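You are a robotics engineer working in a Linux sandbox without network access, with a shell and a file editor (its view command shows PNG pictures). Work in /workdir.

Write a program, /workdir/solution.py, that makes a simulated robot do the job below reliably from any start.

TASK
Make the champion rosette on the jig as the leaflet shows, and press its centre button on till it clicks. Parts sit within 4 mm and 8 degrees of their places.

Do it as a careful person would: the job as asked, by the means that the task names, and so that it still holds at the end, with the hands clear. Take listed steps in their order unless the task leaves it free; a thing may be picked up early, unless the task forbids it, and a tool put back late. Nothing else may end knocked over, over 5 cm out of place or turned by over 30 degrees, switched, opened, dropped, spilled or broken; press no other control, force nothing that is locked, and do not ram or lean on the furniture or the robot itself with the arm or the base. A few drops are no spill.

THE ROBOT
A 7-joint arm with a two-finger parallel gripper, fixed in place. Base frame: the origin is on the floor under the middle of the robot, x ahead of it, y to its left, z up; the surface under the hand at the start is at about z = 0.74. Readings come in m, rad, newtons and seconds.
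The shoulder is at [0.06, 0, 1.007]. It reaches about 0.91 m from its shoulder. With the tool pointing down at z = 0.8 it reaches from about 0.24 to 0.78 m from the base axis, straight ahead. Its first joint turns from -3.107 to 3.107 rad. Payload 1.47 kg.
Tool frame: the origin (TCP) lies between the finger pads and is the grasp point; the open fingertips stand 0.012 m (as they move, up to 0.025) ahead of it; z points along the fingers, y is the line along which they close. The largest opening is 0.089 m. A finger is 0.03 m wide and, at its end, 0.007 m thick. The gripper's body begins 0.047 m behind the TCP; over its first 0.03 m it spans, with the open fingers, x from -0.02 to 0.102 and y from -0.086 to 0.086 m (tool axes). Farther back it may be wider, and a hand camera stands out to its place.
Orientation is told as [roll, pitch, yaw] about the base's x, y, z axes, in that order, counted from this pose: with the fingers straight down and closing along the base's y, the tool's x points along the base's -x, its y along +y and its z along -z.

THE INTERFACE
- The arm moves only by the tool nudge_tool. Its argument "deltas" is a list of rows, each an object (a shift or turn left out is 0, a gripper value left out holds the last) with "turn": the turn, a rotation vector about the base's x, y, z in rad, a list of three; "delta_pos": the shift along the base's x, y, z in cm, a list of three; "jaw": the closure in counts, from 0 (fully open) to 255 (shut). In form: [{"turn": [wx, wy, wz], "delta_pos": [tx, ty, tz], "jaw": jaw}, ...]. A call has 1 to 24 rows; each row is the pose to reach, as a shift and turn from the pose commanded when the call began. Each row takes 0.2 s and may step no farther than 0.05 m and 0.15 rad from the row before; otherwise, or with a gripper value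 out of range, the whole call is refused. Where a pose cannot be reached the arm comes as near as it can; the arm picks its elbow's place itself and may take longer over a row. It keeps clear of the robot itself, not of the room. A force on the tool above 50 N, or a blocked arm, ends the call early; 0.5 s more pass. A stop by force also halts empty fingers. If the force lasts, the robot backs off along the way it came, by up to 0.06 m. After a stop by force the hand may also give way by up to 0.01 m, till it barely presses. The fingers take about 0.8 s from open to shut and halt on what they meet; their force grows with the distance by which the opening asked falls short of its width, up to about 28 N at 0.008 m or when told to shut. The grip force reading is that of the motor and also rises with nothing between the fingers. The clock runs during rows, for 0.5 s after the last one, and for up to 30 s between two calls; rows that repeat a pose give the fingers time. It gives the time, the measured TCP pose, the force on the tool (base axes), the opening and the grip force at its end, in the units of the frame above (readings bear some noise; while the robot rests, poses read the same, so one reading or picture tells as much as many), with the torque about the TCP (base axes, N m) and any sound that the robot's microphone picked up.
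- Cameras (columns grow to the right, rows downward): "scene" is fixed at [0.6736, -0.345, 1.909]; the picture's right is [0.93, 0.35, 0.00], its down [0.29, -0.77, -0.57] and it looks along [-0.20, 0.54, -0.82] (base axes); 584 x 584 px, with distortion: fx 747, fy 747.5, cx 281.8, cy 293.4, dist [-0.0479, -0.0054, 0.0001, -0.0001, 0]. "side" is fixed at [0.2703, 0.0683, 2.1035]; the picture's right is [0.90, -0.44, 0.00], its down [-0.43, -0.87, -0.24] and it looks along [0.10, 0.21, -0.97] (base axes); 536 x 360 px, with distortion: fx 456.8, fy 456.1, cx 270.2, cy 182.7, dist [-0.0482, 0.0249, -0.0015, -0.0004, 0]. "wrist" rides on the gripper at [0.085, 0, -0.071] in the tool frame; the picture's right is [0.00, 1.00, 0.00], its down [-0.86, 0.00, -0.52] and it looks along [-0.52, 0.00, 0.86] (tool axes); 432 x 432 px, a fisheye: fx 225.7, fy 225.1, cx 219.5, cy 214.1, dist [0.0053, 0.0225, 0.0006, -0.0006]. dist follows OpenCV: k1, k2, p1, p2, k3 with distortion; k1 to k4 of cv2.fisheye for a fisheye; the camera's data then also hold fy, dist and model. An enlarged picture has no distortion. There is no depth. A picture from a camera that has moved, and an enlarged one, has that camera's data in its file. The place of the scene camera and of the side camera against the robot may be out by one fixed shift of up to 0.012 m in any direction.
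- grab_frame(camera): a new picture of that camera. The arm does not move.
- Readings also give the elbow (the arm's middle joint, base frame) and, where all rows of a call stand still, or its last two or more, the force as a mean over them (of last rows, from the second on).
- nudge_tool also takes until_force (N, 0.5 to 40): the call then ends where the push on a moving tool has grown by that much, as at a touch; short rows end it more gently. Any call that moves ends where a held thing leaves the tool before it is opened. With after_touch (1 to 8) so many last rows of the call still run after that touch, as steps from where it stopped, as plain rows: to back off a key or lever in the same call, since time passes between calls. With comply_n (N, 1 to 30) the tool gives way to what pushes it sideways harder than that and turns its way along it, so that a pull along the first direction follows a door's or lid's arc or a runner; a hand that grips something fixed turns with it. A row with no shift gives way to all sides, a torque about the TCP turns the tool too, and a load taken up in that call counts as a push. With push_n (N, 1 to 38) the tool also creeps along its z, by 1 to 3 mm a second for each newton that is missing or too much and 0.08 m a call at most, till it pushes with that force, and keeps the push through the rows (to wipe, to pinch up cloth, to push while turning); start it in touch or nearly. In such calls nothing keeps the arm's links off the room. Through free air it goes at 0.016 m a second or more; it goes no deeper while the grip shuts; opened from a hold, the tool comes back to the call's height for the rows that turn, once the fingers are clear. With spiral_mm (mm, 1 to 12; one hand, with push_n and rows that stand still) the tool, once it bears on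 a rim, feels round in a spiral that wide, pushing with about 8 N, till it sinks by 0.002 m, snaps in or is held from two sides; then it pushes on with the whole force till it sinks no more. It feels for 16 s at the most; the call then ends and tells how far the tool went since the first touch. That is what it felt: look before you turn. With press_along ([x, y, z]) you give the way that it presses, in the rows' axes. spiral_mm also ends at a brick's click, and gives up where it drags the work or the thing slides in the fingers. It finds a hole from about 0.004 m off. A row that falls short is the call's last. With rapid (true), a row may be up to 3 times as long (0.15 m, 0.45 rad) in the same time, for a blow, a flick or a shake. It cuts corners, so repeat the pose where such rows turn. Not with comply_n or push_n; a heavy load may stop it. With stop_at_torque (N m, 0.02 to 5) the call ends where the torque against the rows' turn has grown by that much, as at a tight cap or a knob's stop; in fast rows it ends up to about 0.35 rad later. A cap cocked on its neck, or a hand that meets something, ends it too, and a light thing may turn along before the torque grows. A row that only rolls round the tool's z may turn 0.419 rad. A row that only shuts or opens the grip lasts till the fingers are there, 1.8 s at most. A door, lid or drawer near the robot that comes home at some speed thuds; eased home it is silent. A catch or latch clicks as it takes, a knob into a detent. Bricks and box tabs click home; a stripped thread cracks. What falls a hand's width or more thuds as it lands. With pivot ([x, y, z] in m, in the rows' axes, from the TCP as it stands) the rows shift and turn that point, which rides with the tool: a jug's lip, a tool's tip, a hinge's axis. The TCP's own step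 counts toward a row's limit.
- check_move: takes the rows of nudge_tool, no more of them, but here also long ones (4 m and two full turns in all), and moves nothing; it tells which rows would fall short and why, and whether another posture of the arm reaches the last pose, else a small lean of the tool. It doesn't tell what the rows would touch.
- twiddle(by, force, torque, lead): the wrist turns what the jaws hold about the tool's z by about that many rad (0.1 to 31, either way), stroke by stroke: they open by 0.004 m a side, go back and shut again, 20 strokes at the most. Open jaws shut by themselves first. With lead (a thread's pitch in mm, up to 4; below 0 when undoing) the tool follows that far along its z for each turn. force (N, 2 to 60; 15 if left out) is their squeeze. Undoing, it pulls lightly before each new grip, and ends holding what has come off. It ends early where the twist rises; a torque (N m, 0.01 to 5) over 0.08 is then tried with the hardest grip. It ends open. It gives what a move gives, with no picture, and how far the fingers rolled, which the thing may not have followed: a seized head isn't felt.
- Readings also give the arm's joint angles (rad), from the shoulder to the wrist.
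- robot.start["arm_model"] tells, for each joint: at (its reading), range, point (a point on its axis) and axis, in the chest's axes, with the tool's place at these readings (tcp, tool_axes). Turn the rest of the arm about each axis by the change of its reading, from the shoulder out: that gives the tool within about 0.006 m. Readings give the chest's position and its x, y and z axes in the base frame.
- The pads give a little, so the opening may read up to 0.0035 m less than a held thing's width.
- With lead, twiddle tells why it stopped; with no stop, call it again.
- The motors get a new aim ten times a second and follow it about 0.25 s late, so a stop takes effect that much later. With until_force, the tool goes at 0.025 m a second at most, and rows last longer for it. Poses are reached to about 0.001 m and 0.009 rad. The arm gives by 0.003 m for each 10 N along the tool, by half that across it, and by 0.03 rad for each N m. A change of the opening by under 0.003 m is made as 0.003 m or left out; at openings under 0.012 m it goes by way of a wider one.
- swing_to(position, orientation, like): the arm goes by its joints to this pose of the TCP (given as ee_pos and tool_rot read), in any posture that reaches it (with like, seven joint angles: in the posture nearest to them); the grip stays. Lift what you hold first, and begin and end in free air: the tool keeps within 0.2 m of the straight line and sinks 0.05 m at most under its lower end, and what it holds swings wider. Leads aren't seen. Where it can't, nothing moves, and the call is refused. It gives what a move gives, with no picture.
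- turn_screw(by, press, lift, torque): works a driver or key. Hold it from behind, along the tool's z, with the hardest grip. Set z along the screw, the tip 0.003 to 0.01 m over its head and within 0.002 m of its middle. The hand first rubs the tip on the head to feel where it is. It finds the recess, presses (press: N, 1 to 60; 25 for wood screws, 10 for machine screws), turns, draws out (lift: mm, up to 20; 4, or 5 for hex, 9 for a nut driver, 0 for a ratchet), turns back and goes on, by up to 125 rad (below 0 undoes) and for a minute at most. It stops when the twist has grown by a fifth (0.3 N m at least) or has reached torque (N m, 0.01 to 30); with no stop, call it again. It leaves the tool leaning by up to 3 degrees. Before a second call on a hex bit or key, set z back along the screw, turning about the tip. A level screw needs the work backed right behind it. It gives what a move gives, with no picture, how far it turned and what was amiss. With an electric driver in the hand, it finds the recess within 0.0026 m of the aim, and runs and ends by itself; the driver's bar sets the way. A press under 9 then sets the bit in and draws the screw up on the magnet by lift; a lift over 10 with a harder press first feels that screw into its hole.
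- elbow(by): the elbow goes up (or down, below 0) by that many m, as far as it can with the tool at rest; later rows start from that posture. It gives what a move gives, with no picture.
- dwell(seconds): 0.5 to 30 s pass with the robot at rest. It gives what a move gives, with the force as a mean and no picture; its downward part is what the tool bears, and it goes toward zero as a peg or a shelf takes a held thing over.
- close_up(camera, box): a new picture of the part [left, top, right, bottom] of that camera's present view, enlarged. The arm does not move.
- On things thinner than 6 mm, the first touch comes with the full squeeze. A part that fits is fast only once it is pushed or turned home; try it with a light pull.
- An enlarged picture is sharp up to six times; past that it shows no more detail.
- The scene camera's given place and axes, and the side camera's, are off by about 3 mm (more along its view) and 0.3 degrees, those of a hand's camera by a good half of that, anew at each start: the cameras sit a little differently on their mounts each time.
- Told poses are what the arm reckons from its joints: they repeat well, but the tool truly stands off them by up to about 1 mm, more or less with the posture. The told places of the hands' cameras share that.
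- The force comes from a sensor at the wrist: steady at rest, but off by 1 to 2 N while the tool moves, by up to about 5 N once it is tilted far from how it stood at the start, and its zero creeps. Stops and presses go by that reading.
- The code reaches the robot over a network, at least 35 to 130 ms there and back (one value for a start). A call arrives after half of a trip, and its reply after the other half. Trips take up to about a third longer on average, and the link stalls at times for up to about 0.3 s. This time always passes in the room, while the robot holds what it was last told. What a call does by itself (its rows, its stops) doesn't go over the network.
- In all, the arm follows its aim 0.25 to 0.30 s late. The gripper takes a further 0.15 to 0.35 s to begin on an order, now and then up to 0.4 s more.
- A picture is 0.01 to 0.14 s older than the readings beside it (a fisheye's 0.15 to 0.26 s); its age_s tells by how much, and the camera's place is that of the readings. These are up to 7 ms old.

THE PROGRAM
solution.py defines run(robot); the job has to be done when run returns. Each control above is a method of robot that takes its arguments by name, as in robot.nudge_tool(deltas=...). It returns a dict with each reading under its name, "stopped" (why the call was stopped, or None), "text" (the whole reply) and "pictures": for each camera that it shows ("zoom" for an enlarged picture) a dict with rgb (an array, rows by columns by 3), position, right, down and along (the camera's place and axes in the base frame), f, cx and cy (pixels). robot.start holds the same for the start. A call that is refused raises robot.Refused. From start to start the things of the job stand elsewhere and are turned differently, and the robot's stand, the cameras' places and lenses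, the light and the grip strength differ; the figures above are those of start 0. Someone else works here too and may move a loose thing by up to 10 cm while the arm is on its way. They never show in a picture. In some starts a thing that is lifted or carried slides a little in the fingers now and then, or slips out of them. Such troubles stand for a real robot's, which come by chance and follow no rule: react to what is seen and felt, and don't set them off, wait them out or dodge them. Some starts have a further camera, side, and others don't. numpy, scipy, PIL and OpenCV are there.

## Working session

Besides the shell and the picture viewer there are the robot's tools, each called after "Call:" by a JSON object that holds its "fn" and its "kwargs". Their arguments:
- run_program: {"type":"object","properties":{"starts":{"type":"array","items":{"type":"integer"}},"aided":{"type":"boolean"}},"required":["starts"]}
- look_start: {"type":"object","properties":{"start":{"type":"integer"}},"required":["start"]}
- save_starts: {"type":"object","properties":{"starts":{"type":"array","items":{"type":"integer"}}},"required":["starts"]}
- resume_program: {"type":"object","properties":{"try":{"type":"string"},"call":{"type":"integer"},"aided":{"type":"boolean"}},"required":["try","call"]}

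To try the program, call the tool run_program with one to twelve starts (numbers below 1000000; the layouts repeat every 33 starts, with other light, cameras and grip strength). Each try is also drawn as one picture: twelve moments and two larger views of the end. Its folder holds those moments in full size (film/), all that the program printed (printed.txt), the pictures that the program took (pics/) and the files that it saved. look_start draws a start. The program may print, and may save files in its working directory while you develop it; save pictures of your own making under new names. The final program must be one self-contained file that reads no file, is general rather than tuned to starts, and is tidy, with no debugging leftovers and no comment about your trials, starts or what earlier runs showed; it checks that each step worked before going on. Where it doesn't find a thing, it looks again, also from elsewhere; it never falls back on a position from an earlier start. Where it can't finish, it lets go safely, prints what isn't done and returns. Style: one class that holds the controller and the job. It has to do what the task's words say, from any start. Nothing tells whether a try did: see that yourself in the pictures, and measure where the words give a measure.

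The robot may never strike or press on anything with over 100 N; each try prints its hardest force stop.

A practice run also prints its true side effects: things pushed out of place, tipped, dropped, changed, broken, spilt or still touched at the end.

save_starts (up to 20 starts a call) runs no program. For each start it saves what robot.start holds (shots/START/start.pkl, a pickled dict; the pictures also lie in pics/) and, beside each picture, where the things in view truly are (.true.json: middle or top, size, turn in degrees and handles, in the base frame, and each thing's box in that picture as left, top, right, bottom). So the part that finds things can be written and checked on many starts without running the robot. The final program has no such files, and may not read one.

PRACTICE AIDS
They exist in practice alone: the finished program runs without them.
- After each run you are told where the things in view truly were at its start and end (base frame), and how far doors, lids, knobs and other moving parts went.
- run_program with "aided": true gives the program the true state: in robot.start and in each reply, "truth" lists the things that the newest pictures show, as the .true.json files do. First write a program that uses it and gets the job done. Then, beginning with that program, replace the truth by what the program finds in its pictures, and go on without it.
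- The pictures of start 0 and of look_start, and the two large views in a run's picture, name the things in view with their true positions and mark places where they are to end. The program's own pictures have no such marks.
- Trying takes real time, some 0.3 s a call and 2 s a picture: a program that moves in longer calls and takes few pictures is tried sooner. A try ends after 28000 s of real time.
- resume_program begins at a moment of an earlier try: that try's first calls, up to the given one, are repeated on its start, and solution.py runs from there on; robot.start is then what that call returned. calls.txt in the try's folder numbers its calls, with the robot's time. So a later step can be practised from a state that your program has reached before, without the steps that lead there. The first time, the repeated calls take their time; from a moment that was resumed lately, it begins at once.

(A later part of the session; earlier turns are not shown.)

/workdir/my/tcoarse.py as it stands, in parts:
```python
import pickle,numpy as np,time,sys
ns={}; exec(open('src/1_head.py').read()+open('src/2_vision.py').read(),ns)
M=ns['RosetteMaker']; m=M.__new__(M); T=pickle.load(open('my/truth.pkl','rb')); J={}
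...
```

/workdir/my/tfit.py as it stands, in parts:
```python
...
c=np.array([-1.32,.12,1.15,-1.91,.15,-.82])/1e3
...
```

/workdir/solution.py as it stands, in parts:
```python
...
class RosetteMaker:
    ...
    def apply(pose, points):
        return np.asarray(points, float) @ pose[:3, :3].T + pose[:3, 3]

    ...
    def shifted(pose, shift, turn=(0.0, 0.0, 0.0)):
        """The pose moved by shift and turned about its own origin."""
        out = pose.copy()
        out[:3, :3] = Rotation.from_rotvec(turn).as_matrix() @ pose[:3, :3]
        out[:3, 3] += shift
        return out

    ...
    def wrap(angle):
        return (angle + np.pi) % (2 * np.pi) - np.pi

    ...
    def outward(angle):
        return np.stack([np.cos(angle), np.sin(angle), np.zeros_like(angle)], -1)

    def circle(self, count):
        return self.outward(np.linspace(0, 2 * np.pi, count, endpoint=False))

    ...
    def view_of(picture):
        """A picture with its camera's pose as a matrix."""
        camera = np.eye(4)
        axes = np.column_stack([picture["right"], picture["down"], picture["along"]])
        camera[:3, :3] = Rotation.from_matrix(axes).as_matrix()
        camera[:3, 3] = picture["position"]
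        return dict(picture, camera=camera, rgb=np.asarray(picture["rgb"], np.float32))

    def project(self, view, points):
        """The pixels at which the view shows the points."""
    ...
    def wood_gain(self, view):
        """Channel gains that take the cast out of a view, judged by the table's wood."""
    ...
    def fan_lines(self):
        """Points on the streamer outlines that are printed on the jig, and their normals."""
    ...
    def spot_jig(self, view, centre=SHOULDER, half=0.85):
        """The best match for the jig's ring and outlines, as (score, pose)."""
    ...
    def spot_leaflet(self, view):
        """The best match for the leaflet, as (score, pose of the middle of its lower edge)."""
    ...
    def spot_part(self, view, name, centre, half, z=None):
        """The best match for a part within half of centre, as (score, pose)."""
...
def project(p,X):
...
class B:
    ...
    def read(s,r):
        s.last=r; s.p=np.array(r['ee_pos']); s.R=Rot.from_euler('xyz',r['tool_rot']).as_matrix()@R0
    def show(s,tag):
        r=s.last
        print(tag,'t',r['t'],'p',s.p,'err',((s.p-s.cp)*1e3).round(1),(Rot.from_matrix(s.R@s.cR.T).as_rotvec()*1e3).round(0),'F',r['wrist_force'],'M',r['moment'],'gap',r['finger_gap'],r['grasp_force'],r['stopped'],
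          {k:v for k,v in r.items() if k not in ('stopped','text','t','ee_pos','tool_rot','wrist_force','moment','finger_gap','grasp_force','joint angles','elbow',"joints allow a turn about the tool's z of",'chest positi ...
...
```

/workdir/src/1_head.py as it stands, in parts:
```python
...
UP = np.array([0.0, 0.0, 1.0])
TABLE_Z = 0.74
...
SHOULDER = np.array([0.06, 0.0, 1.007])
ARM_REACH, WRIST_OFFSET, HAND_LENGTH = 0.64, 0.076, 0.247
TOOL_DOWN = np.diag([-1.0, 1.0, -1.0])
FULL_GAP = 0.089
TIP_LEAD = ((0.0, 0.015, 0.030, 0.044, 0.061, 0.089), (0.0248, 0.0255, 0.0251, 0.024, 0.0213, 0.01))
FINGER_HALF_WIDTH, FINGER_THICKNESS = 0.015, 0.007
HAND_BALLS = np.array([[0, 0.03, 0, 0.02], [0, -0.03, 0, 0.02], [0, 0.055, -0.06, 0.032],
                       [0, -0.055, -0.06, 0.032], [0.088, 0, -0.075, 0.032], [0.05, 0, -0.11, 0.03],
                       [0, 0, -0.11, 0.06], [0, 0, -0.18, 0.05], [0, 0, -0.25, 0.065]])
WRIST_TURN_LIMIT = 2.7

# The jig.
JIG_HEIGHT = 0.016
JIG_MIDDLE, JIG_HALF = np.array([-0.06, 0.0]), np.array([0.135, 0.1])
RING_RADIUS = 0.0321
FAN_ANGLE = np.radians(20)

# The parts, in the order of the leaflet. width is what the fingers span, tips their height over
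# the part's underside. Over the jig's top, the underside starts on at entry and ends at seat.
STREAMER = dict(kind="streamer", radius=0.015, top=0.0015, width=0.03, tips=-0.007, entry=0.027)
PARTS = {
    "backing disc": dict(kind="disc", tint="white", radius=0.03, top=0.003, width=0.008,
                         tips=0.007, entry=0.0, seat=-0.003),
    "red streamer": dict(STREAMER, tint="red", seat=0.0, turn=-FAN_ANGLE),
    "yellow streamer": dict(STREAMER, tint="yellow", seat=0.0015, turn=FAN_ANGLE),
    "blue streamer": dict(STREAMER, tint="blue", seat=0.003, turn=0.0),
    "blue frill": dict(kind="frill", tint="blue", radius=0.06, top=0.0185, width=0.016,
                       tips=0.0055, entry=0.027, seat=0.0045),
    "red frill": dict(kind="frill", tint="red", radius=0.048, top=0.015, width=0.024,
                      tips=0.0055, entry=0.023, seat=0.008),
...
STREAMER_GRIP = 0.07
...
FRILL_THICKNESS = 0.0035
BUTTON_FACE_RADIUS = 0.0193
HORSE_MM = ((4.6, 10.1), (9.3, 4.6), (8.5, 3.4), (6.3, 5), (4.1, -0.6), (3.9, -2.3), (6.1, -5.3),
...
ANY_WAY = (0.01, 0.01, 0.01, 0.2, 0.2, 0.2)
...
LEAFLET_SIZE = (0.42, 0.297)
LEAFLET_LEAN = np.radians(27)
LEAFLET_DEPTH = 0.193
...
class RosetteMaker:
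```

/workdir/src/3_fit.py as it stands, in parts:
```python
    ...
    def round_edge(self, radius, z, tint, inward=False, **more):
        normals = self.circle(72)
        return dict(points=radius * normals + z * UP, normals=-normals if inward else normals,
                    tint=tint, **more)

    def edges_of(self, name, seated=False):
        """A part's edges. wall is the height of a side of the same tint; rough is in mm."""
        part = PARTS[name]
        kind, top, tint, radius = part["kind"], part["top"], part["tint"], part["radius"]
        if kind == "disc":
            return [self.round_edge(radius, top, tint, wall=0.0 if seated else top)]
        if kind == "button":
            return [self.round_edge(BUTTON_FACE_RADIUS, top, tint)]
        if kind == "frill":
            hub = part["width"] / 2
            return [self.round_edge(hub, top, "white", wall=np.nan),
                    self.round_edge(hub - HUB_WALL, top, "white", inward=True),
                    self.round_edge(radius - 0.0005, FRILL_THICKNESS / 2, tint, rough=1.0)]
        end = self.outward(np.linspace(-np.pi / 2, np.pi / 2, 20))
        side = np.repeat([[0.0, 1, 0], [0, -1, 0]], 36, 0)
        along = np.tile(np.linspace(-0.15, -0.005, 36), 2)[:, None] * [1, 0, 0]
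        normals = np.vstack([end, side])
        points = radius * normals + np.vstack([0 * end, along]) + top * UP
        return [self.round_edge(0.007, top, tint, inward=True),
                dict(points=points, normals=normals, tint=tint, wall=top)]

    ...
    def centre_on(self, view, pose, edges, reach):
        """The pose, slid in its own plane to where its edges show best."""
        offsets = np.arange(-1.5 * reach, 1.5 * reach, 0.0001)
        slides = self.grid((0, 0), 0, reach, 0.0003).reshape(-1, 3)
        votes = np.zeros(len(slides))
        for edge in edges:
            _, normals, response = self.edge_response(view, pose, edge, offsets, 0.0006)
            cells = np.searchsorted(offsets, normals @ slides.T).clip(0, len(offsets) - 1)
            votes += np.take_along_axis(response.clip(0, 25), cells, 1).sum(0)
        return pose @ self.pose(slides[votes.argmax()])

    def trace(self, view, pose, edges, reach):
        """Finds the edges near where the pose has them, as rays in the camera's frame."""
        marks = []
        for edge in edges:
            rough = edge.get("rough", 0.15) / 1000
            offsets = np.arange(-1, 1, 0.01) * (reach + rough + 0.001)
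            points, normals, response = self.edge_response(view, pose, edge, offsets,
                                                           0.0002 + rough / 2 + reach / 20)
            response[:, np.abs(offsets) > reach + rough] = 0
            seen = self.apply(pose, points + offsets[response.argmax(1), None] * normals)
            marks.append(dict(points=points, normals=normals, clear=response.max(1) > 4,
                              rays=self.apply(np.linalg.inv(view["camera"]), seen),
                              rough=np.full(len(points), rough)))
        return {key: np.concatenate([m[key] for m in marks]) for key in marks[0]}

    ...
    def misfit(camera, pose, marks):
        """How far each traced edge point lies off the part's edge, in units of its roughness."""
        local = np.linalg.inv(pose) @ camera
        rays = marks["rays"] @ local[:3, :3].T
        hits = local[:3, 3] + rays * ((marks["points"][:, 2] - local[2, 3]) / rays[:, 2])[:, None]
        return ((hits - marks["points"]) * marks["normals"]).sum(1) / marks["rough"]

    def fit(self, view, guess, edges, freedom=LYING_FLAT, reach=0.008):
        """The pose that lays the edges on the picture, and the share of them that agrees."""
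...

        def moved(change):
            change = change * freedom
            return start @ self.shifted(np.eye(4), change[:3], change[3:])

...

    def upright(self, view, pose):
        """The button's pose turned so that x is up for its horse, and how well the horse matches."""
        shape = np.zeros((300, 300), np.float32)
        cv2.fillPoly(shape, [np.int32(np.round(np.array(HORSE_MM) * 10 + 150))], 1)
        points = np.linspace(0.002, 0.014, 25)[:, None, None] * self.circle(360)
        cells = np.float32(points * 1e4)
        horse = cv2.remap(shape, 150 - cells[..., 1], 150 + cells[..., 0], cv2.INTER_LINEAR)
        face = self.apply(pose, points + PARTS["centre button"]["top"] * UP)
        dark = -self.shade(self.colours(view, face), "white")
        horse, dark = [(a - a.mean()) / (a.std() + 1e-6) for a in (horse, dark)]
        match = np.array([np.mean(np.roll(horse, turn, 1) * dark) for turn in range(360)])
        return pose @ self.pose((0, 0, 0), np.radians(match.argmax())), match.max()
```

```bash
cd /workdir; python3 - <<'E'
s=open('src/3_fit.py').read()
def rep(a,b):
    global s
    assert a in s,a
    s=s.replace(a,b)
rep('''[self.round_edge(radius, top, tint, wall=0.0 if seated else top)]''','''[self.round_edge(radius - 0.0002, top - 0.001, tint, wall=np.nan if seated else 0.001)]''')
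rep('''self.round_edge(BUTTON_FACE_RADIUS, top, tint)''','''self.round_edge(BUTTON_RING_RADIUS, top, "line")''')
rep('''self.round_edge(hub, top, "white", wall=np.nan)''','''self.round_edge(hub - 0.0001, top - 0.0004, "white", wall=np.nan)''')
rep('''radius - 0.0005, FRILL_THICKNESS / 2''','''radius - 0.0001, FRILL_THICKNESS / 2''')
rep('''        for edge in edges:
            rough =''','''        for index, edge in enumerate(edges):
            rough =''')
rep('''rough=np.full(len(points), rough)))''','''rough=np.full(len(points), rough), edge=np.full(len(points), index)))''')
a=s.index('        def moved(change)'); b=s.index('    def upright')
s=s[:a]+'''        is_round = all(np.allclose(np.cross(e["points"], e["normals"])[:, 2], 0) for e in edges)
        freedom = np.multiply(freedom, [1, 1, 1, 1, 1, not is_round])

        def moved(change):
            return start @ self.shifted(np.eye(4), *np.split(change[:6] * freedom, 2))

        def misfits(change, marks):
            # Blur and exposure make each edge look a little wider or narrower than it is.
            return self.misfit(view["camera"], moved(change), marks) - 0.5 * change[6 + marks["edge"]]

        def cost(change, marks, slack):
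            off = misfits(change, marks)[marks["clear"]] / slack
            return np.concatenate([0.6 * slack * np.sign(off) * np.sqrt(np.log1p(off ** 2)), change])

        change = np.zeros(6 + len(edges))
        for span, slack in ((0.004, 6), (0.002, 3), (0.001, 1.5), (0.0006, 1)):
            marks = self.trace(view, moved(change), edges, span)
            if marks["clear"].sum() < 15:
                return guess, 0.0
            change = least_squares(cost, change, args=(marks, slack), max_nfev=30).x
        return moved(change), np.mean(marks["clear"] & (np.abs(misfits(change, marks)) < 2.5))

'''+s[b:]
s=s.replace('reach)\n\n        is_round','reach)\n        is_round')
open('src/3_fit.py','w').write(s)
s=open('src/1_head.py').read()
rep('BUTTON_FACE_RADIUS = 0.0193','BUTTON_RING_RADIUS = 0.0171')
s+='''    """Finds the parts, moves the arm and builds the rosette."""

    def __init__(self, robot):
        self.robot = robot
        self.sounds = ""
        self.note(robot.start)
        self.aim = self.tool
        views = {name: self.view_of(picture) for name, picture in robot.start["pictures"].items()}
        self.gain = {name: self.wood_gain(view) for name, view in views.items()}
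        self.camera_shift = {name: np.zeros(3) for name in views}
        self.fixed_cameras = [name for name in ("scene", "side") if name in views]
        self.wrist_view = views["wrist"]
        self.mount = np.linalg.inv(self.tool) @ self.wrist_view["camera"]
        self.mount_error = np.eye(4)
        self.table_z = TABLE_Z
        self.jig = None
        self.leaflet = None
        self.placed = {}
        self.views = []  #DEV
        self.truth = {}  #DEV

    def log(self, *a):  #DEV
        with np.printoptions(suppress=True, precision=2, linewidth=200):  #DEV
            print(f"[{self.reply.get('t')}]", *[round(float(x), 3) if isinstance(x, (float, np.floating)) else x for x in a])  #DEV
  #DEV
    def six(self, a, b):  #DEV
        d = np.linalg.inv(a) @ b  #DEV
        return np.r_[d[:3, 3] * 1e3, np.degrees(Rotation.from_matrix(d[:3, :3]).as_rotvec())]  #DEV
  #DEV
'''
open('src/1_head.py','w').write(s)
E
cat > src/4_move.py <<'E'
    # ------------------------------------------------------------------ cameras

    def corrected(self, camera, picture):
        view = self.view_of(picture)
        view["rgb"] = view["rgb"] * self.gain[camera]
        view["camera"] = self.shifted(view["camera"], self.camera_shift[camera])
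        if camera == "wrist":
            view.update(camera=view["camera"] @ self.mount_error, gap=self.gap,
                        tool=view["camera"] @ np.linalg.inv(self.mount))
        self.views.append(dict(view, rgb=picture["rgb"], gain=self.gain[camera], t=self.reply.get("t")))  #DEV
        return view

    def look(self, camera):
        return self.corrected(camera, self.robot.grab_frame(camera=camera)["pictures"][camera])

    def close_up(self, points):
        """An enlarged wrist picture that takes in the points."""
        pixels = self.project(dict(self.wrist_view, camera=self.tool @ self.mount), points)
        size = self.wrist_view["rgb"].shape[0]
        pixels = pixels.clip(0.07 * size, 0.93 * size)
        half = max(np.ptp(pixels, axis=0).max() / 2, size / 12)
        middle = np.clip((pixels.min(0) + pixels.max(0)) / 2, half, size - half)
        box = [int(round(edge)) for edge in (*(middle - half), *(middle + half))]
        reply = self.robot.close_up(camera="wrist", box=box)
        self.truth.update({t["name"]: {k: t[k] for k in ("centre", "yaw", "tilt", "foot_top_z") if k in t} for t in reply.get("truth") or []})  #DEV
        return self.corrected("wrist", reply["pictures"]["zoom"])

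    def close_up_of(self, name, pose, margin):
        part = PARTS[name]
        points = (part["radius"] + margin) * self.circle(16) + part["top"] * UP
        if part["kind"] == "streamer":
            points = np.vstack([points, points - [0.1, 0, 0]])
        return self.close_up(self.apply(pose, points))

    # ------------------------------------------------------------------ moving

    def note(self, reply):
        """Takes over the readings of a reply."""
        self.reply = reply
        self.tool = self.pose(reply["ee_pos"])
        self.tool[:3, :3] = Rotation.from_euler("xyz", reply["tool_rot"]).as_matrix() @ TOOL_DOWN
        self.gap = reply["finger_gap"]
        extra = {k: v for k, v in reply.items() if not k.startswith("stopped ") and v is not None and k not in ('text', 't', 'ee_pos', 'tool_rot', 'wrist_force', 'moment', 'finger_gap', 'grasp_force', 'joint angles', 'elbow', "joints allow a turn about the tool's z of", 'chest position', 'chest axes', 'truth', 'pictures', 'mean force', 'arm_model') and "changed by as much" not in str(v)}  #DEV
        if extra: self.log("EXTRA", extra)  #DEV

    def hand(self, position, heading, lean=0.0):
        """A tool pose with the camera toward heading and the fingers leaning out that way."""
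        out = self.pose(position, heading)
        out[:3, :3] = out[:3, :3] @ Rotation.from_euler("xy", [np.pi, -lean]).as_matrix()
        return out

    @staticmethod
    def bearing(pose):
        return np.arctan2(pose[1, 3] - SHOULDER[1], pose[0, 3] - SHOULDER[0])

    def wrist_turn(self, tool):
        return self.wrap(self.heading(tool) - self.bearing(tool))

    @staticmethod
    def reach_to_spare(tool):
        flange = tool[:3, 3] - HAND_LENGTH * tool[:3, 2] - SHOULDER
        along = flange @ tool[:3, 2]
        return ARM_REACH - np.hypot(along, np.sqrt(flange @ flange - along ** 2) - WRIST_OFFSET)

    def leaflet_clearance(self, tool, balls=HAND_BALLS):
        """The least distance between the leaflet's wedge and balls that ride with the tool."""
        x, y, z = self.apply(np.linalg.inv(self.leaflet) @ tool, balls[:, :3]).T
        ridge = LEAFLET_SIZE[1] * np.array([np.sin(LEAFLET_LEAN), np.cos(LEAFLET_LEAN)])
        back = np.arctan2(LEAFLET_DEPTH - ridge[0], ridge[1])
        off = np.max([z * np.sin(LEAFLET_LEAN) - x * np.cos(LEAFLET_LEAN), z - ridge[1],
                      z * np.sin(back) + (x - LEAFLET_DEPTH) * np.cos(back), 0 * z], 0)
        return np.min(np.hypot(off, np.maximum(np.abs(y) - LEAFLET_SIZE[0] / 2, 0)) - balls[:, 3])

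    def off_jig(self, points):
        """How far points lie outside the jig's footprint; below zero inside it."""
        local = self.apply(np.linalg.inv(self.jig), points)[..., :2]
        return (np.abs(local - JIG_MIDDLE) - JIG_HALF).max(-1)

    def follow(self, poses, gap=None, **options):
        """Runs through the poses, one a row. False if the robot stopped before the last."""
        for first in range(0, len(poses), 24):
            rows = [dict(delta_pos=(100 * (pose[:3, 3] - self.aim[:3, 3])).tolist(),
                         turn=self.turn_between(self.aim, pose).tolist())
                    for pose in poses[first:first + 24]]
            if gap is not None:
                rows[0]["jaw"] = int(round(255 * (1 - np.clip(gap / FULL_GAP, 0, 1))))
            self.note(self.robot.nudge_tool(deltas=rows, **options))
            self.aim = poses[first:first + 24][-1]
            if self.reply["stopped"] or np.linalg.norm((self.tool - self.aim)[:3, 3]) > 0.004:
                self.aim = self.tool
                return False
        return True

    @staticmethod
    def turn_between(start, end):
        return Rotation.from_matrix(end[:3, :3] @ start[:3, :3].T).as_rotvec()

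    def move(self, goal, step=0.02, rest=1, **options):
        """Goes straight to the goal, in rows of at most step, and rests there for some rows."""
        shift, turn = (goal - self.aim)[:3, 3], self.turn_between(self.aim, goal)
        count = int(max(np.linalg.norm(shift) / step, np.linalg.norm(turn) / 0.12)) + 1
        poses = [self.shifted(self.aim, shift * k / count, turn * k / count)
                 for k in range(1, count + 1)]
        return self.follow(poses + [goal] * rest, **options)

    def set_gap(self, gap):
        self.follow([self.aim] * 3, gap)

    def arc(self, start, goal, tuck):
        """Poses from start to goal round the shoulder, drawn in by tuck on the way."""
        ends = np.array([[np.linalg.norm(p[:2, 3] - SHOULDER[:2]), self.bearing(p), p[2, 3],
                          self.wrist_turn(p)] for p in (start, goal)])
        leans = [self.shifted(p, -p[:3, 3], -self.heading(p) * UP) for p in (start, goal)]
        lean_change = self.turn_between(*leans)

        def at(share):
            radius, bearing, z, turn = ends[0] + share * (ends[1] - ends[0])
            radius -= min(tuck * np.sin(np.pi * share), max(radius - 0.33, 0))
            place = SHOULDER * [1, 1, 0] + radius * self.outward(bearing) + z * UP
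            return self.pose(place, bearing + turn) @ self.shifted(leans[0], 0, share * lean_change)

        for count in range(2, 200, 2):
            poses = [at(share) for share in np.linspace(0, 1, count + 1)]
            if all(np.linalg.norm((b - a)[:3, 3]) < 0.035
                   and np.linalg.norm(self.turn_between(a, b)) < 0.14
                   for a, b in zip(poses, poses[1:])):
                break
        return poses[1:]

    def travel(self, goal, gap=None, balls=HAND_BALLS):
        """Goes to a goal above the work, within reach and clear of the leaflet."""
        def room(pose):
            return min(self.leaflet_clearance(pose, balls), self.reach_to_spare(pose) + 0.03, 0.025)

        wanted = min(room(self.aim), room(goal)) - 0.003
        ways = []
        for tuck in (0.0, 0.04, 0.08, 0.14, 0.22, 0.35):
            way = self.arc(self.aim, goal, tuck)
            ways.append((min(map(room, way)), way))
            if ways[-1][0] >= wanted:
                break
        least, way = max(ways, key=lambda option: option[0])
        if tuck: self.log("tuck", tuck, least, wanted)  #DEV
        if least < min(wanted, 0.0):
            raise RuntimeError("there is no free way past the leaflet")
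        return self.follow(way + [goal], gap)

    def rise_to(self, z):
        if self.aim[2, 3] < z - 0.002:
            return self.move(self.shifted(self.aim, (z - self.aim[2, 3]) * UP))
        return True

    def swing(self, goal):
        """Goes to the goal by the joints, into a posture with the elbow up."""
        angles = Rotation.from_matrix(goal[:3, :3] @ TOOL_DOWN).as_euler("xyz")
        like = [float(self.bearing(goal)), 0.0, 0.0, 2.0, 0.0, 1.2, float(-self.wrist_turn(goal))]
        try:
            self.note(self.robot.swing_to(position=goal[:3, 3].tolist(),
                                          orientation=angles.tolist(), like=like))
            self.aim = self.tool if self.reply["stopped"] else goal
        except self.robot.Refused:
            self.log("swing refused")  #DEV
            self.travel(goal)

E
cat > src/5_job.py <<'E'
    # ------------------------------------------------------------------ the workplace

    def survey(self):
        """Finds the jig and the leaflet, then calibrates the wrist camera on the jig."""
        views = {camera: self.look(camera) for camera in self.fixed_cameras}
        jigs = {camera: self.spot_jig(view) for camera, view in views.items()}
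        score, self.jig = max(jigs.values(), key=lambda match: match[0])
        self.log("jig", score)  #DEV
        bearing = self.bearing(self.jig)
        self.leaflet = max((self.spot_leaflet(v) for v in views.values()), key=lambda m: m[0])[1]
        self.swing(self.hand(self.jig[:3, 3] - 0.2 * self.outward(bearing) + 0.22 * UP, bearing, 0.5))
        view = self.look("wrist")
        score, self.jig = self.spot_jig(view, self.jig[:3, 3], 0.3)
        self.log("jig wrist", score)  #DEV
        score, leaflet = self.spot_leaflet(view)
        self.log("leaflet wrist", score, self.six(self.leaflet, leaflet))  #DEV
        self.leaflet = leaflet
        self.calibrate()
        for camera, (score, jig) in jigs.items():
            if score > 0.4 and np.linalg.norm((self.jig - jig)[:3, 3]) < 0.05:
                self.camera_shift[camera] = (self.jig - jig)[:3, 3]

    def feel_jig(self):
        """The height of the jig's top, by a light touch of the fingertips."""
        lead = np.interp(0.015, *TIP_LEAD)
        above = self.hand(self.apply(self.jig, (-0.065, 0, lead + 0.012)), self.bearing(self.jig))
        self.travel(self.shifted(above, 0.03 * UP), gap=0.015)
        self.move(above)
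        missed = self.move(self.shifted(above, -0.024 * UP), step=0.0015, rest=0, until_force=3)
        z = self.tool[2, 3] - lead
        self.move(self.shifted(above, 0.02 * UP))
        if missed:
            raise RuntimeError("the jig's top was not felt")
        return z

    def calibrate(self):
        """Sees the printed ring from several sides; solves for it and for the camera's mount."""
        self.jig[2, 3] = self.feel_jig()
        self.table_z = self.jig[2, 3] - JIG_HEIGHT
        ring = [self.round_edge(RING_RADIUS, 0.0, "line")]
        sights, tools, cameras = [], [], []
        for turn, lean, back, height in RING_VIEWS:
            heading = self.bearing(self.jig) + turn
            place = self.jig[:3, 3] - back * self.outward(heading) + height * UP
            self.travel(self.hand(place, heading, lean), gap=FULL_GAP)
            view = self.close_up(self.apply(self.jig, (RING_RADIUS + 0.012) * self.circle(16)))
            tools.append(self.tool)
            cameras.append(view["camera"])
            seen, share = self.fit(view, self.jig, ring, (0.01, 0.01, 0.005, 0.005, 0.005, 0), 0.01)
            if share > 0.7:
                sights.append((view["camera"], self.trace(view, seen, ring, 0.0004)))
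        if len(sights) < len(RING_VIEWS) - 2:
            raise RuntimeError("the jig's ring was not seen clearly")
        offsets = np.linalg.lstsq(np.vstack([np.hstack([t[:3, :3], np.eye(3)]) for t in tools]),
                                  np.concatenate([(c - t)[:3, 3] for t, c in zip(tools, cameras)]),
                                  rcond=None)[0]
        self.mount[:3, 3], self.camera_shift["wrist"] = offsets[:3], -offsets[3:]
        self.mount[:3, :3] = Rotation.from_matrix(
            [t[:3, :3].T @ c[:3, :3] for t, c in zip(tools, cameras)]).mean().as_matrix()

        def unpack(q):
            return (self.shifted(np.eye(4), 0.003 * q[:3], 0.004 * q[3:6]),
                    self.shifted(self.jig, (0.02 * q[6], 0.02 * q[7], 0)))

        def cost(q):
            error, jig = unpack(q)
            return np.concatenate([q] + [
                0.15 * self.misfit(self.shifted(camera, -offsets[3:]) @ error, jig, marks)
                for camera, marks in sights])

        solution = least_squares(cost, np.zeros(8))
        self.mount_error, self.jig = unpack(solution.x)
        self.log("calib", len(sights), offsets * 1e3, self.six(np.eye(4), self.mount_error), "rms", np.std(solution.fun[8:]), "jig", self.jig[:3, 3] * 1e3)  #DEV
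        points, normals = self.fan_lines()
        view = self.close_up(self.apply(self.jig, np.vstack([1.08 * points, 0.04 * self.circle(8)])))
        seen, share = self.fit(view, self.jig, ring + [dict(points=points, normals=normals,
                                                            tint="line", rough=0.3)], reach=0.002)
        self.log("fan", share, self.six(self.jig, seen), np.degrees(self.heading(seen)))  #DEV
        if share > 0.75:
            self.jig = self.pose(self.jig[:3, 3], self.heading(seen))

    # ------------------------------------------------------------------ the parts

    def grip_pose(self, name, pose, heading, lean):
        """The tool's pose for taking a part, with heading and lean counted in the part's frame."""
        part = PARTS[name]
        inset = 0.012 * min(lean / 0.35, 1)
        along = -STREAMER_GRIP if part["kind"] == "streamer" else 0.0
        tips = (along, 0, part["tips"] + (FINGER_HALF_WIDTH - inset) * np.sin(lean))
        back_to_tcp = self.pose((inset, 0, -np.interp(part["width"], *TIP_LEAD)))
        return pose @ self.hand(tips, heading, lean) @ back_to_tcp

    def strain(self, tool, gap):
        """How awkward it is to work at this tool pose; infinite where it can't be done."""
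        raised = self.shifted(tool, LOOK_HEIGHT * UP)
        room = min(self.leaflet_clearance(tool), self.leaflet_clearance(raised))
        corners = self.apply(tool, [(x * FINGER_HALF_WIDTH, y * (gap / 2 + FINGER_THICKNESS),
                                     np.interp(gap, *TIP_LEAD)) for x in (-1, 0, 1) for y in (-1, 1)])
        on_jig = (self.off_jig(corners) < 0.003) & (corners[:, 2] < self.jig[2, 3] - 0.002)
        if (min(self.reach_to_spare(tool), self.reach_to_spare(raised)) < 0 or room < 0.006
                or abs(self.wrist_turn(tool)) > WRIST_TURN_LIMIT or on_jig.any()):
            return np.inf
        return 0.2 * self.wrist_turn(tool) ** 2 + 60 * max(0.035 - room, 0)

    def goal_of(self, name, hold):
        """The easiest way to set a part, held thus, in its place: (strain, the part's pose)."""
        part = PARTS[name]
        below = dict(zip(list(PARTS)[5:], ("blue frill", "red frill", "backing disc"))).get(name, "backing disc")
        axis = self.placed.get(below, self.jig)[:2, 3]
        turns = [part["turn"]] if "turn" in part else (
            np.radians(np.arange(-90, 91, 30)) - self.heading(np.linalg.inv(hold)))
        goals = [self.pose((*axis, self.jig[2, 3] + part["seat"]), self.heading(self.jig) + turn)
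                 for turn in turns]
        lift = max(-part["tips"], 0) * UP
        return min(((self.strain(self.shifted(goal, lift) @ np.linalg.inv(hold), part["width"]), goal)
                    for goal in goals), key=lambda option: option[0])

    def plan_grip(self, name, pose):
        part = PARTS[name]
        headings = [0.0] if part["kind"] == "streamer" else (
            np.radians(np.arange(-150, 151, 10)) + self.bearing(pose) - self.heading(pose))
        best = (np.inf, None)
        for lean in np.radians(np.arange(0, 56, 4)):
            if 6 * lean > best[0]:
                break
            for heading in headings:
                grip = self.grip_pose(name, pose, heading, lean)
                cost = 6 * lean + self.strain(grip, part["width"] + SPARE_GAP)
                if cost < best[0]:
                    cost += min(self.goal_of(name, np.linalg.inv(grip) @ pose)[0], 20)
                if cost < best[0]:
                    best = (cost, grip)
        if best[1] is None:
            raise RuntimeError(f"the {name} lies where the hand can't take it")
        return best[1]

    def locate(self, name):
        score, pose = max((self.spot_part(self.look(camera), name, self.jig[:3, 3], 0.65)
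                           for camera in self.fixed_cameras), key=lambda match: match[0])
        self.log(name, "spotted", score)  #DEV
        self.travel(self.shifted(self.plan_grip(name, pose), LOOK_HEIGHT * UP), gap=PARTS[name]["width"] + SPARE_GAP)
        view = self.close_up_of(name, pose, 0.02)
        score, near = self.spot_part(self.look("wrist"), name, pose[:3, 3], 0.15)
        fine, share = self.fit(view, near, self.edges_of(name))
        if PARTS[name]["kind"] == "button":
            fine, match = self.upright(view, fine)
        self.log(" near", score, self.six(pose, near), "fine", share, self.six(near, fine), fine[:3, 3] * 1e3, self.truth.get(name))  #DEV
        return fine

    def assemble(self, name):
        part = PARTS[name]
        pose = self.locate(name)
        grip = self.plan_grip(name, pose)
        self.travel(self.shifted(grip, LOOK_HEIGHT * UP))
        self.move(grip, step=0.005, until_force=5)
        self.set_gap(part["width"] - 0.004)
        self.log(" gap", self.gap * 1e3, self.reply["grasp_force"], self.reply["wrist_force"], "lean", np.degrees(np.arccos(-grip[2, 2])))  #DEV
        view = self.close_up_of(name, pose, 0.006)
        seen, share = self.fit(view, pose, self.edges_of(name))
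        hold = np.linalg.inv(view["tool"]) @ seen
        self.log(" gripped", share, self.six(pose, seen), hold[:3, 3] * 1e3)  #DEV
        free, share = self.fit(view, seen, self.edges_of(name), ANY_WAY)
        self.log("  free", share, self.six(seen, free))  #DEV
        goal = self.goal_of(name, hold)[1]
        carry = self.jig[2, 3] + 0.04 + max(-part["tips"], 0)
        self.rise_to(self.aim[2, 3] + carry - seen[2, 3])

        def over(z):
            return self.shifted(goal, (z - goal[2, 3]) * UP) @ np.linalg.inv(hold)

        self.travel(over(carry))
        self.move(over(self.jig[2, 3] + part["entry"] + 0.004), rest=2)
        view = self.close_up_of(name, self.tool @ hold, 0.006)
        free, share = self.fit(view, view["tool"] @ hold, self.edges_of(name), ANY_WAY)
        self.log("  held", share, self.six(view["tool"] @ hold, free), "gap", self.gap * 1e3, self.truth.get(name))  #DEV
        self.log("  at", self.six(goal, self.tool @ hold))  #DEV
        for z in (0.002, 0.0005, -0.002):
            ok = self.move(over(self.jig[2, 3] + part["entry"] + z), step=0.001, until_force=3)
            self.log("  at", ok, self.six(goal, self.tool @ hold), self.reply["wrist_force"])  #DEV
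        end = goal[2, 3] + (0.001 - part["tips"] if part["kind"] == "streamer" else -0.004)
        ok = self.move(over(end), step=0.0015, until_force=4)
        self.log("  end", ok, self.six(goal, self.tool @ hold), self.reply["wrist_force"])  #DEV
        if part["kind"] == "button":
            self.follow([self.aim] * 6, push_n=6)
            self.aim = self.tool
            self.log("  push", self.six(goal, self.tool @ hold), self.reply["wrist_force"])  #DEV
        self.set_gap(part["width"] + 0.008)
        self.rise_to(self.aim[2, 3] + LOOK_HEIGHT)
        view = self.close_up_of(name, goal, 0.02)
        seen, share = self.fit(view, goal, self.edges_of(name, True))
        self.log("  placed", share, self.six(goal, seen), self.truth.get(name))  #DEV
        free, share = self.fit(view, seen, self.edges_of(name, True), ANY_WAY)
        self.log("  free", share, self.six(seen, free))  #DEV
        self.placed[name] = seen
        if part["kind"] == "button":
            top = self.hand(goal[:3, 3] + (0.025 + 0.0135) * UP, self.heading(self.aim))
            self.move(self.shifted(top, 0.02 * UP), gap=0.004)
            self.move(self.shifted(top, -0.01 * UP), step=0.0015, until_force=3)
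            self.log("  touch", self.six(top, self.tool), self.reply["wrist_force"])  #DEV
            for k in range(14):
                self.note(self.robot.nudge_tool(deltas=[dict(delta_pos=[0, 0, -0.12])] * 3))
                self.log("  press", self.six(top, self.tool), self.reply["wrist_force"])  #DEV
                if self.reply["wrist_force"][2] > 36: break
            self.aim = self.tool
            self.rise_to(self.aim[2, 3] + 0.07)
            view = self.close_up_of(name, goal, 0.02)
            self.close_up_of(name, goal, 0.1)
            self.log(self.truth)  #DEV

    def make(self):
        self.survey()
        for name in PARTS:
            self.assemble(name)


def run(robot):
    maker = RosetteMaker(robot)  #DEV
    try: return maker.make()  #DEV
    finally: __import__("pickle").dump(maker.views, open("views.pkl", "wb"))  #DEV
    RosetteMaker(robot).make()
E
python3 - <<'E'
s=open('/workdir/src/1_head.py').read()
s=s.replace('WRIST_TURN_LIMIT = 2.7\n','WRIST_TURN_LIMIT = 2.7\nLOOK_HEIGHT = 0.05\nSPARE_GAP = 0.01\n')
s=s.replace('FAN_ANGLE = np.radians(20)\n','''FAN_ANGLE = np.radians(20)
# Views of the ring for calibration: the hand's turn, lean, distance back and height.
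RING_VIEWS = ((0, 0, 0.07, 0.055), (0, 0, 0, 0.045), (1.5, 0, 0, 0.05), (0, 0.5, 0, 0.05),
              (-1.5, 0, 0, 0.05), (0, 0, 0, 0.085), (0, 0, 0.13, 0.12))
''')
open('/workdir/src/1_head.py','w').write(s)
E
cat > build.sh <<'E'
#!/bin/bash
# build.sh dev|final
cd /workdir
if [ "$1" = final ]; then cat src/[1-5]_*.py | grep -v '#DEV$' > solution.py; else cat src/[1-5]_*.py > solution.py; fi
python3 -c "import ast;ast.parse(open('solution.py').read())" && wc -l solution.py
E
chmod +x build.sh; ./build.sh dev; python3 my/tfit.py
```

```text
875 solution.py
backing disc LYI [-1.3  -0.85  0.15] [-0.    0.    1.15] 0.99 [(72, 72, 0.13, 0.09)] 0.04
backing disc ANY [-1.27 -0.82  0.87] [-0.53 -0.05  1.15] 0.99 [(72, 72, -0.0, 0.09)] 0.04
backing disc LYI [-1.52 -0.49  0.01] [-0.    0.    1.15] 1.0 [(32, 32, 0.01, 0.05)] 0.02
backing disc ANY [-1.46 -0.54  0.04] [0.01 0.31 1.15] 1.0 [(32, 32, 0.0, 0.05)] 0.02
red streamer LYI [-0.36  0.36 -0.04] [ 0.    0.   -0.28] 1.0 [(72, 72, 0.09, 0.04), (84, 84, -0.02, 0.08)] 0.06
red streamer ANY [-0.23  0.66 -0.72] [ 0.02  0.34 -0.29] 1.0 [(72, 72, 0.05, 0.04), (84, 84, 0.02, 0.09)] 0.07
blue frill LYI [-1.01  0.74 -0.01] [-0.    0.    1.15] 1.0 [(72, 72, 0.02, 0.03), (72, 72, 0.13, 0.05), (72, 72, -0.05, 0.47)] 0.08
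blue frill ANY [-0.98  0.77 -0.33] [-0.07  0.1   1.15] 1.0 [(72, 72, 0.04, 0.03), (72, 72, 0.11, 0.05), (72, 72, 0.09, 0.46)] 0.08
blue frill LYI [-0.64  0.24 -0.01] [-0.    0.    1.15] 0.92 [(39, 39, -0.02, 0.04), (72, 72, 0.02, 0.19), None] 0.06
blue frill ANY [-0.6   0.25 -0.07] [-0.06  0.29  1.15] 0.92 [(39, 39, -0.0, 0.04), (72, 72, -0.0, 0.2), None] 0.06
red frill LYI [-0.26  0.02 -0.04] [-0.    0.    1.15] 0.84 [(72, 72, -0.04, 0.05), (72, 72, 0.19, 0.36), (72, 72, -0.03, 0.34)] 0.1
red frill ANY [-0.22  0.03 -0.61] [-0.15  0.04  1.15] 0.83 [(72, 72, 0.02, 0.05), (72, 72, 0.53, 0.37), (72, 72, 0.16, 0.34)] 0.1
red frill LYI [-0.42  0.16 -0.04] [-0.    0.    1.15] 0.97 [(39, 39, -0.07, 0.05), (72, 72, 0.01, 0.19), (4, 4, 0.89, 1.14)] 0.06
red frill ANY [-0.63  0.09 -0.39] [-0.21  0.09  1.15] 0.97 [(39, 39, -0.04, 0.04), (72, 72, -0.03, 0.2), (4, 4, 1.15, 1.15)] 0.06
yellow frill LYI [ 0.24 -0.11 -0.03] [-0.    0.    1.15] 0.85 [(72, 72, -0.02, 0.06), (72, 72, 0.74, 0.4), (72, 72, 0.12, 0.22)] 0.1
yellow frill ANY [ 0.27 -0.04 -0.31] [-0.24  0.42  1.15] 0.84 [(72, 72, 0.0, 0.06), (72, 72, 0.72, 0.4), (72, 72, 0.22, 0.22)] 0.09
yellow frill LYI [-0.14 -0.09 -0.1 ] [0.   0.01 1.15] 0.99 [(40, 40, -0.12, 0.06), (72, 72, 0.04, 0.09), (20, 20, 0.61, 1.11)] 0.06
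yellow frill ANY [-0.52 -0.08 -0.63] [0.03 0.17 1.15] 0.99 [(40, 40, -0.04, 0.06), (72, 72, -0.04, 0.09), (20, 20, -0.03, 1.05)] 0.06
centre button LYI [-0.6  -0.36 -0.02] [-0.    0.    1.15] 1.0 [(72, 72, -0.02, 0.01)] 0.03
centre button ANY [-4.67 -1.25 11.77] [-15.08  12.86   1.13] 0.67 [(72, 68, 0.0, 0.38)] 0.07
-148.57872233339663 0.66953886
centre button LYI [-0.72 -0.04 -0.04] [ 0.01 -0.    1.15] 1.0 [(72, 72, -0.06, 0.02)] 0.04
centre button ANY [-0.79 -0.04 -0.18] [0.22 0.   1.15] 1.0 [(72, 72, -0.0, 0.01)] 0.03
-147.85407311150914 0.9556374
```

Call:
{"fn": "run_program", "kwargs": {"starts": [29], "aided": true}}

```text
start 29: the program ran to its end; ended at 260 s after 203 calls; force stops 0; side effects: none; picture: runs/006_start29/film.png
truly, at the start (base frame, m): backing disc middle [0.351, 0.578, 0.755], turned -126.0 degrees; red streamer middle [0.162, 0.494, 0.753], turned -23.0 degrees; yellow streamer middle [0.111, 0.516, 0.753], turned -23.0 degrees; blue streamer middle [0.213, 0.473, 0.753], turned -23.0 degrees; blue frill middle [0.542, 0.278, 0.749], turned 98.0 degrees; red frill middle [0.436, 0.115, 0.748], turned 30.0 degrees; yellow frill middle [0.664, 0.016, 0.746], turned 123.0 degrees; centre button middle [0.584, 0.139, 0.747], turned -148.0 degrees
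truly, at the end (base frame, m): red streamer middle [0.333, 0.368, 0.757], turned -66.0 degrees; yellow streamer middle [0.357, 0.346, 0.76], turned -18.0 degrees; blue streamer middle [0.334, 0.363, 0.76], turned -39.0 degrees; blue frill middle [0.35, 0.447, 0.767], turned 116.0 degrees; red frill middle [0.347, 0.416, 0.779], turned 58.0 degrees; yellow frill middle [0.403, 0.399, 0.772], turned 176.0 degrees; centre button middle [0.406, 0.396, 0.779], turned -59.0 degrees; rosette leaflet middle [0.596, 0.578, 0.873], turned -38.0 degrees; streamer rest middle [0.16, 0.489, 0.746], turned -23.0 degrees
.8, 0.5, 3.7]
[236.3]   placed 0.653 [ 4.   -1.47 -0.02  0.01  0.    0.  ] {'centre': [0.399, 0.398, 0.782], 'yaw': -51.0, 'tilt': 6, 'foot_top_z': [0.772, 0.792]}
[236.3]   free 1.0 [-1.26 -0.13 -1.28  5.99  3.13 -0.  ]
[241.4]   touch [-0.05  0.04  0.5  -0.   -0.4  -0.06] [0.0, -0.3, 0.5]
[243.2]   press [-0.96 -0.32  1.2  -0.   -0.4  -0.06] [-0.4, -0.5, 3.1]
[244.4]   press [-0.66 -0.13  1.2  -0.   -0.29 -0.06] [-0.5, -0.5, 4.8]
[245.6]   press [-0.45  0.06  1.3  -0.   -0.29 -0.06] [-1.2, -1.4, 6.8]
[246.7]   press [-0.25  0.05  1.2  -0.   -0.29 -0.06] [-1.9, -2.0, 8.6]
[247.9]   press [-0.04  0.14  1.2  -0.11 -0.23 -0.06] [-1.4, -2.4, 10.0]
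[249.1]   press [-0.14  0.14  1.3  -0.11 -0.11 -0.06] [-1.8, -1.8, 11.5]
[250.3]   press [-0.14  0.14  1.3  -0.11 -0.11 -0.06] [-2.4, -2.5, 13.5]
[251.5]   press [-0.14  0.14  1.4  -0.11 -0.11 -0.06] [-3.9, -3.9, 17.4]
[252.7]   press [-0.04  0.24  1.4  -0.11  0.   -0.06] [-4.4, -4.7, 19.4]
[253.9]   press [ 0.17  0.43  1.4   0.    0.   -0.06] [-5.0, -5.2, 21.2]
[255.1]   press [ 0.59  0.91  1.4  -0.11  0.   -0.06] [-5.3, -5.7, 23.0]
[256.2]   press [ 1.01  1.39  1.4  -0.11  0.   -0.  ] [-5.6, -6.2, 24.6]
[257.4]   press [ 1.01  1.29  1.5  -0.23  0.11  0.06] [-4.8, -5.6, 25.6]
[258.6]   press [ 1.11  1.39  1.5  -0.11  0.11  0.06] [-6.0, -7.0, 29.6]
[259.7] EXTRA {'stopped': 'stopped in row 4: the held thing left the tool; the commanded pose is now the measured one'}
[259.7] {'backing disc': {'centre': [0.396, 0.396, 0.768], 'yaw': -134.0, 'tilt': 0, 'foot_top_z': [0.753, 0.783]}, 'red streamer': {'centre': [0.333, 0.368, 0.757], 'yaw': -66.0, 'tilt': 0, 'foot_top_z': [0.756, 0.757]}, 'yellow streamer': {'centre': [0.357, 0.346, 0.76], 'yaw': -18.0, 'tilt': 2, 'foot_top_z': [0.756, 0.763]}, 'blue streamer': {'centre': [0.334, 0.363, 0.76], 'yaw': -39.0, 'tilt': 3, 'foot_top_z': [0.758, 0.762]}, 'blue frill': {'centre': [0.35, 0.447, 0.767], 'yaw': 116.0, 'tilt': 3, 'foot_top_z': [0.754, 0.781]}, 'red frill': {'centre': [0.347, 0.416, 0.779], 'yaw': 58.0, 'tilt': 14, 'foot_top_z': [0.756, 0.803]}, 'yellow frill': {'centre': [0.403, 0.399, 0.772], 'yaw': 176.0, 'tilt': 18, 'foot_top_z': [0.751, 0.793]}, 'centre button': {'centre': [0.406, 0.396, 0.779], 'yaw': -59.0, 'tilt': 26, 'foot_top_z': [0.761, 0.798]}, 'streamer rest': {'centre': [0.16, 0.489, 0.746], 'yaw': -23.0, 'tilt': 0, 'foot_top_z': [0.74, 0.752]}, 'rosette leaflet': {'centre': [0.596, 0.578, 0.873], 'yaw': -38.0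, 'tilt': 0, 'foot_top_z': [0.74, 1.005]}}
```

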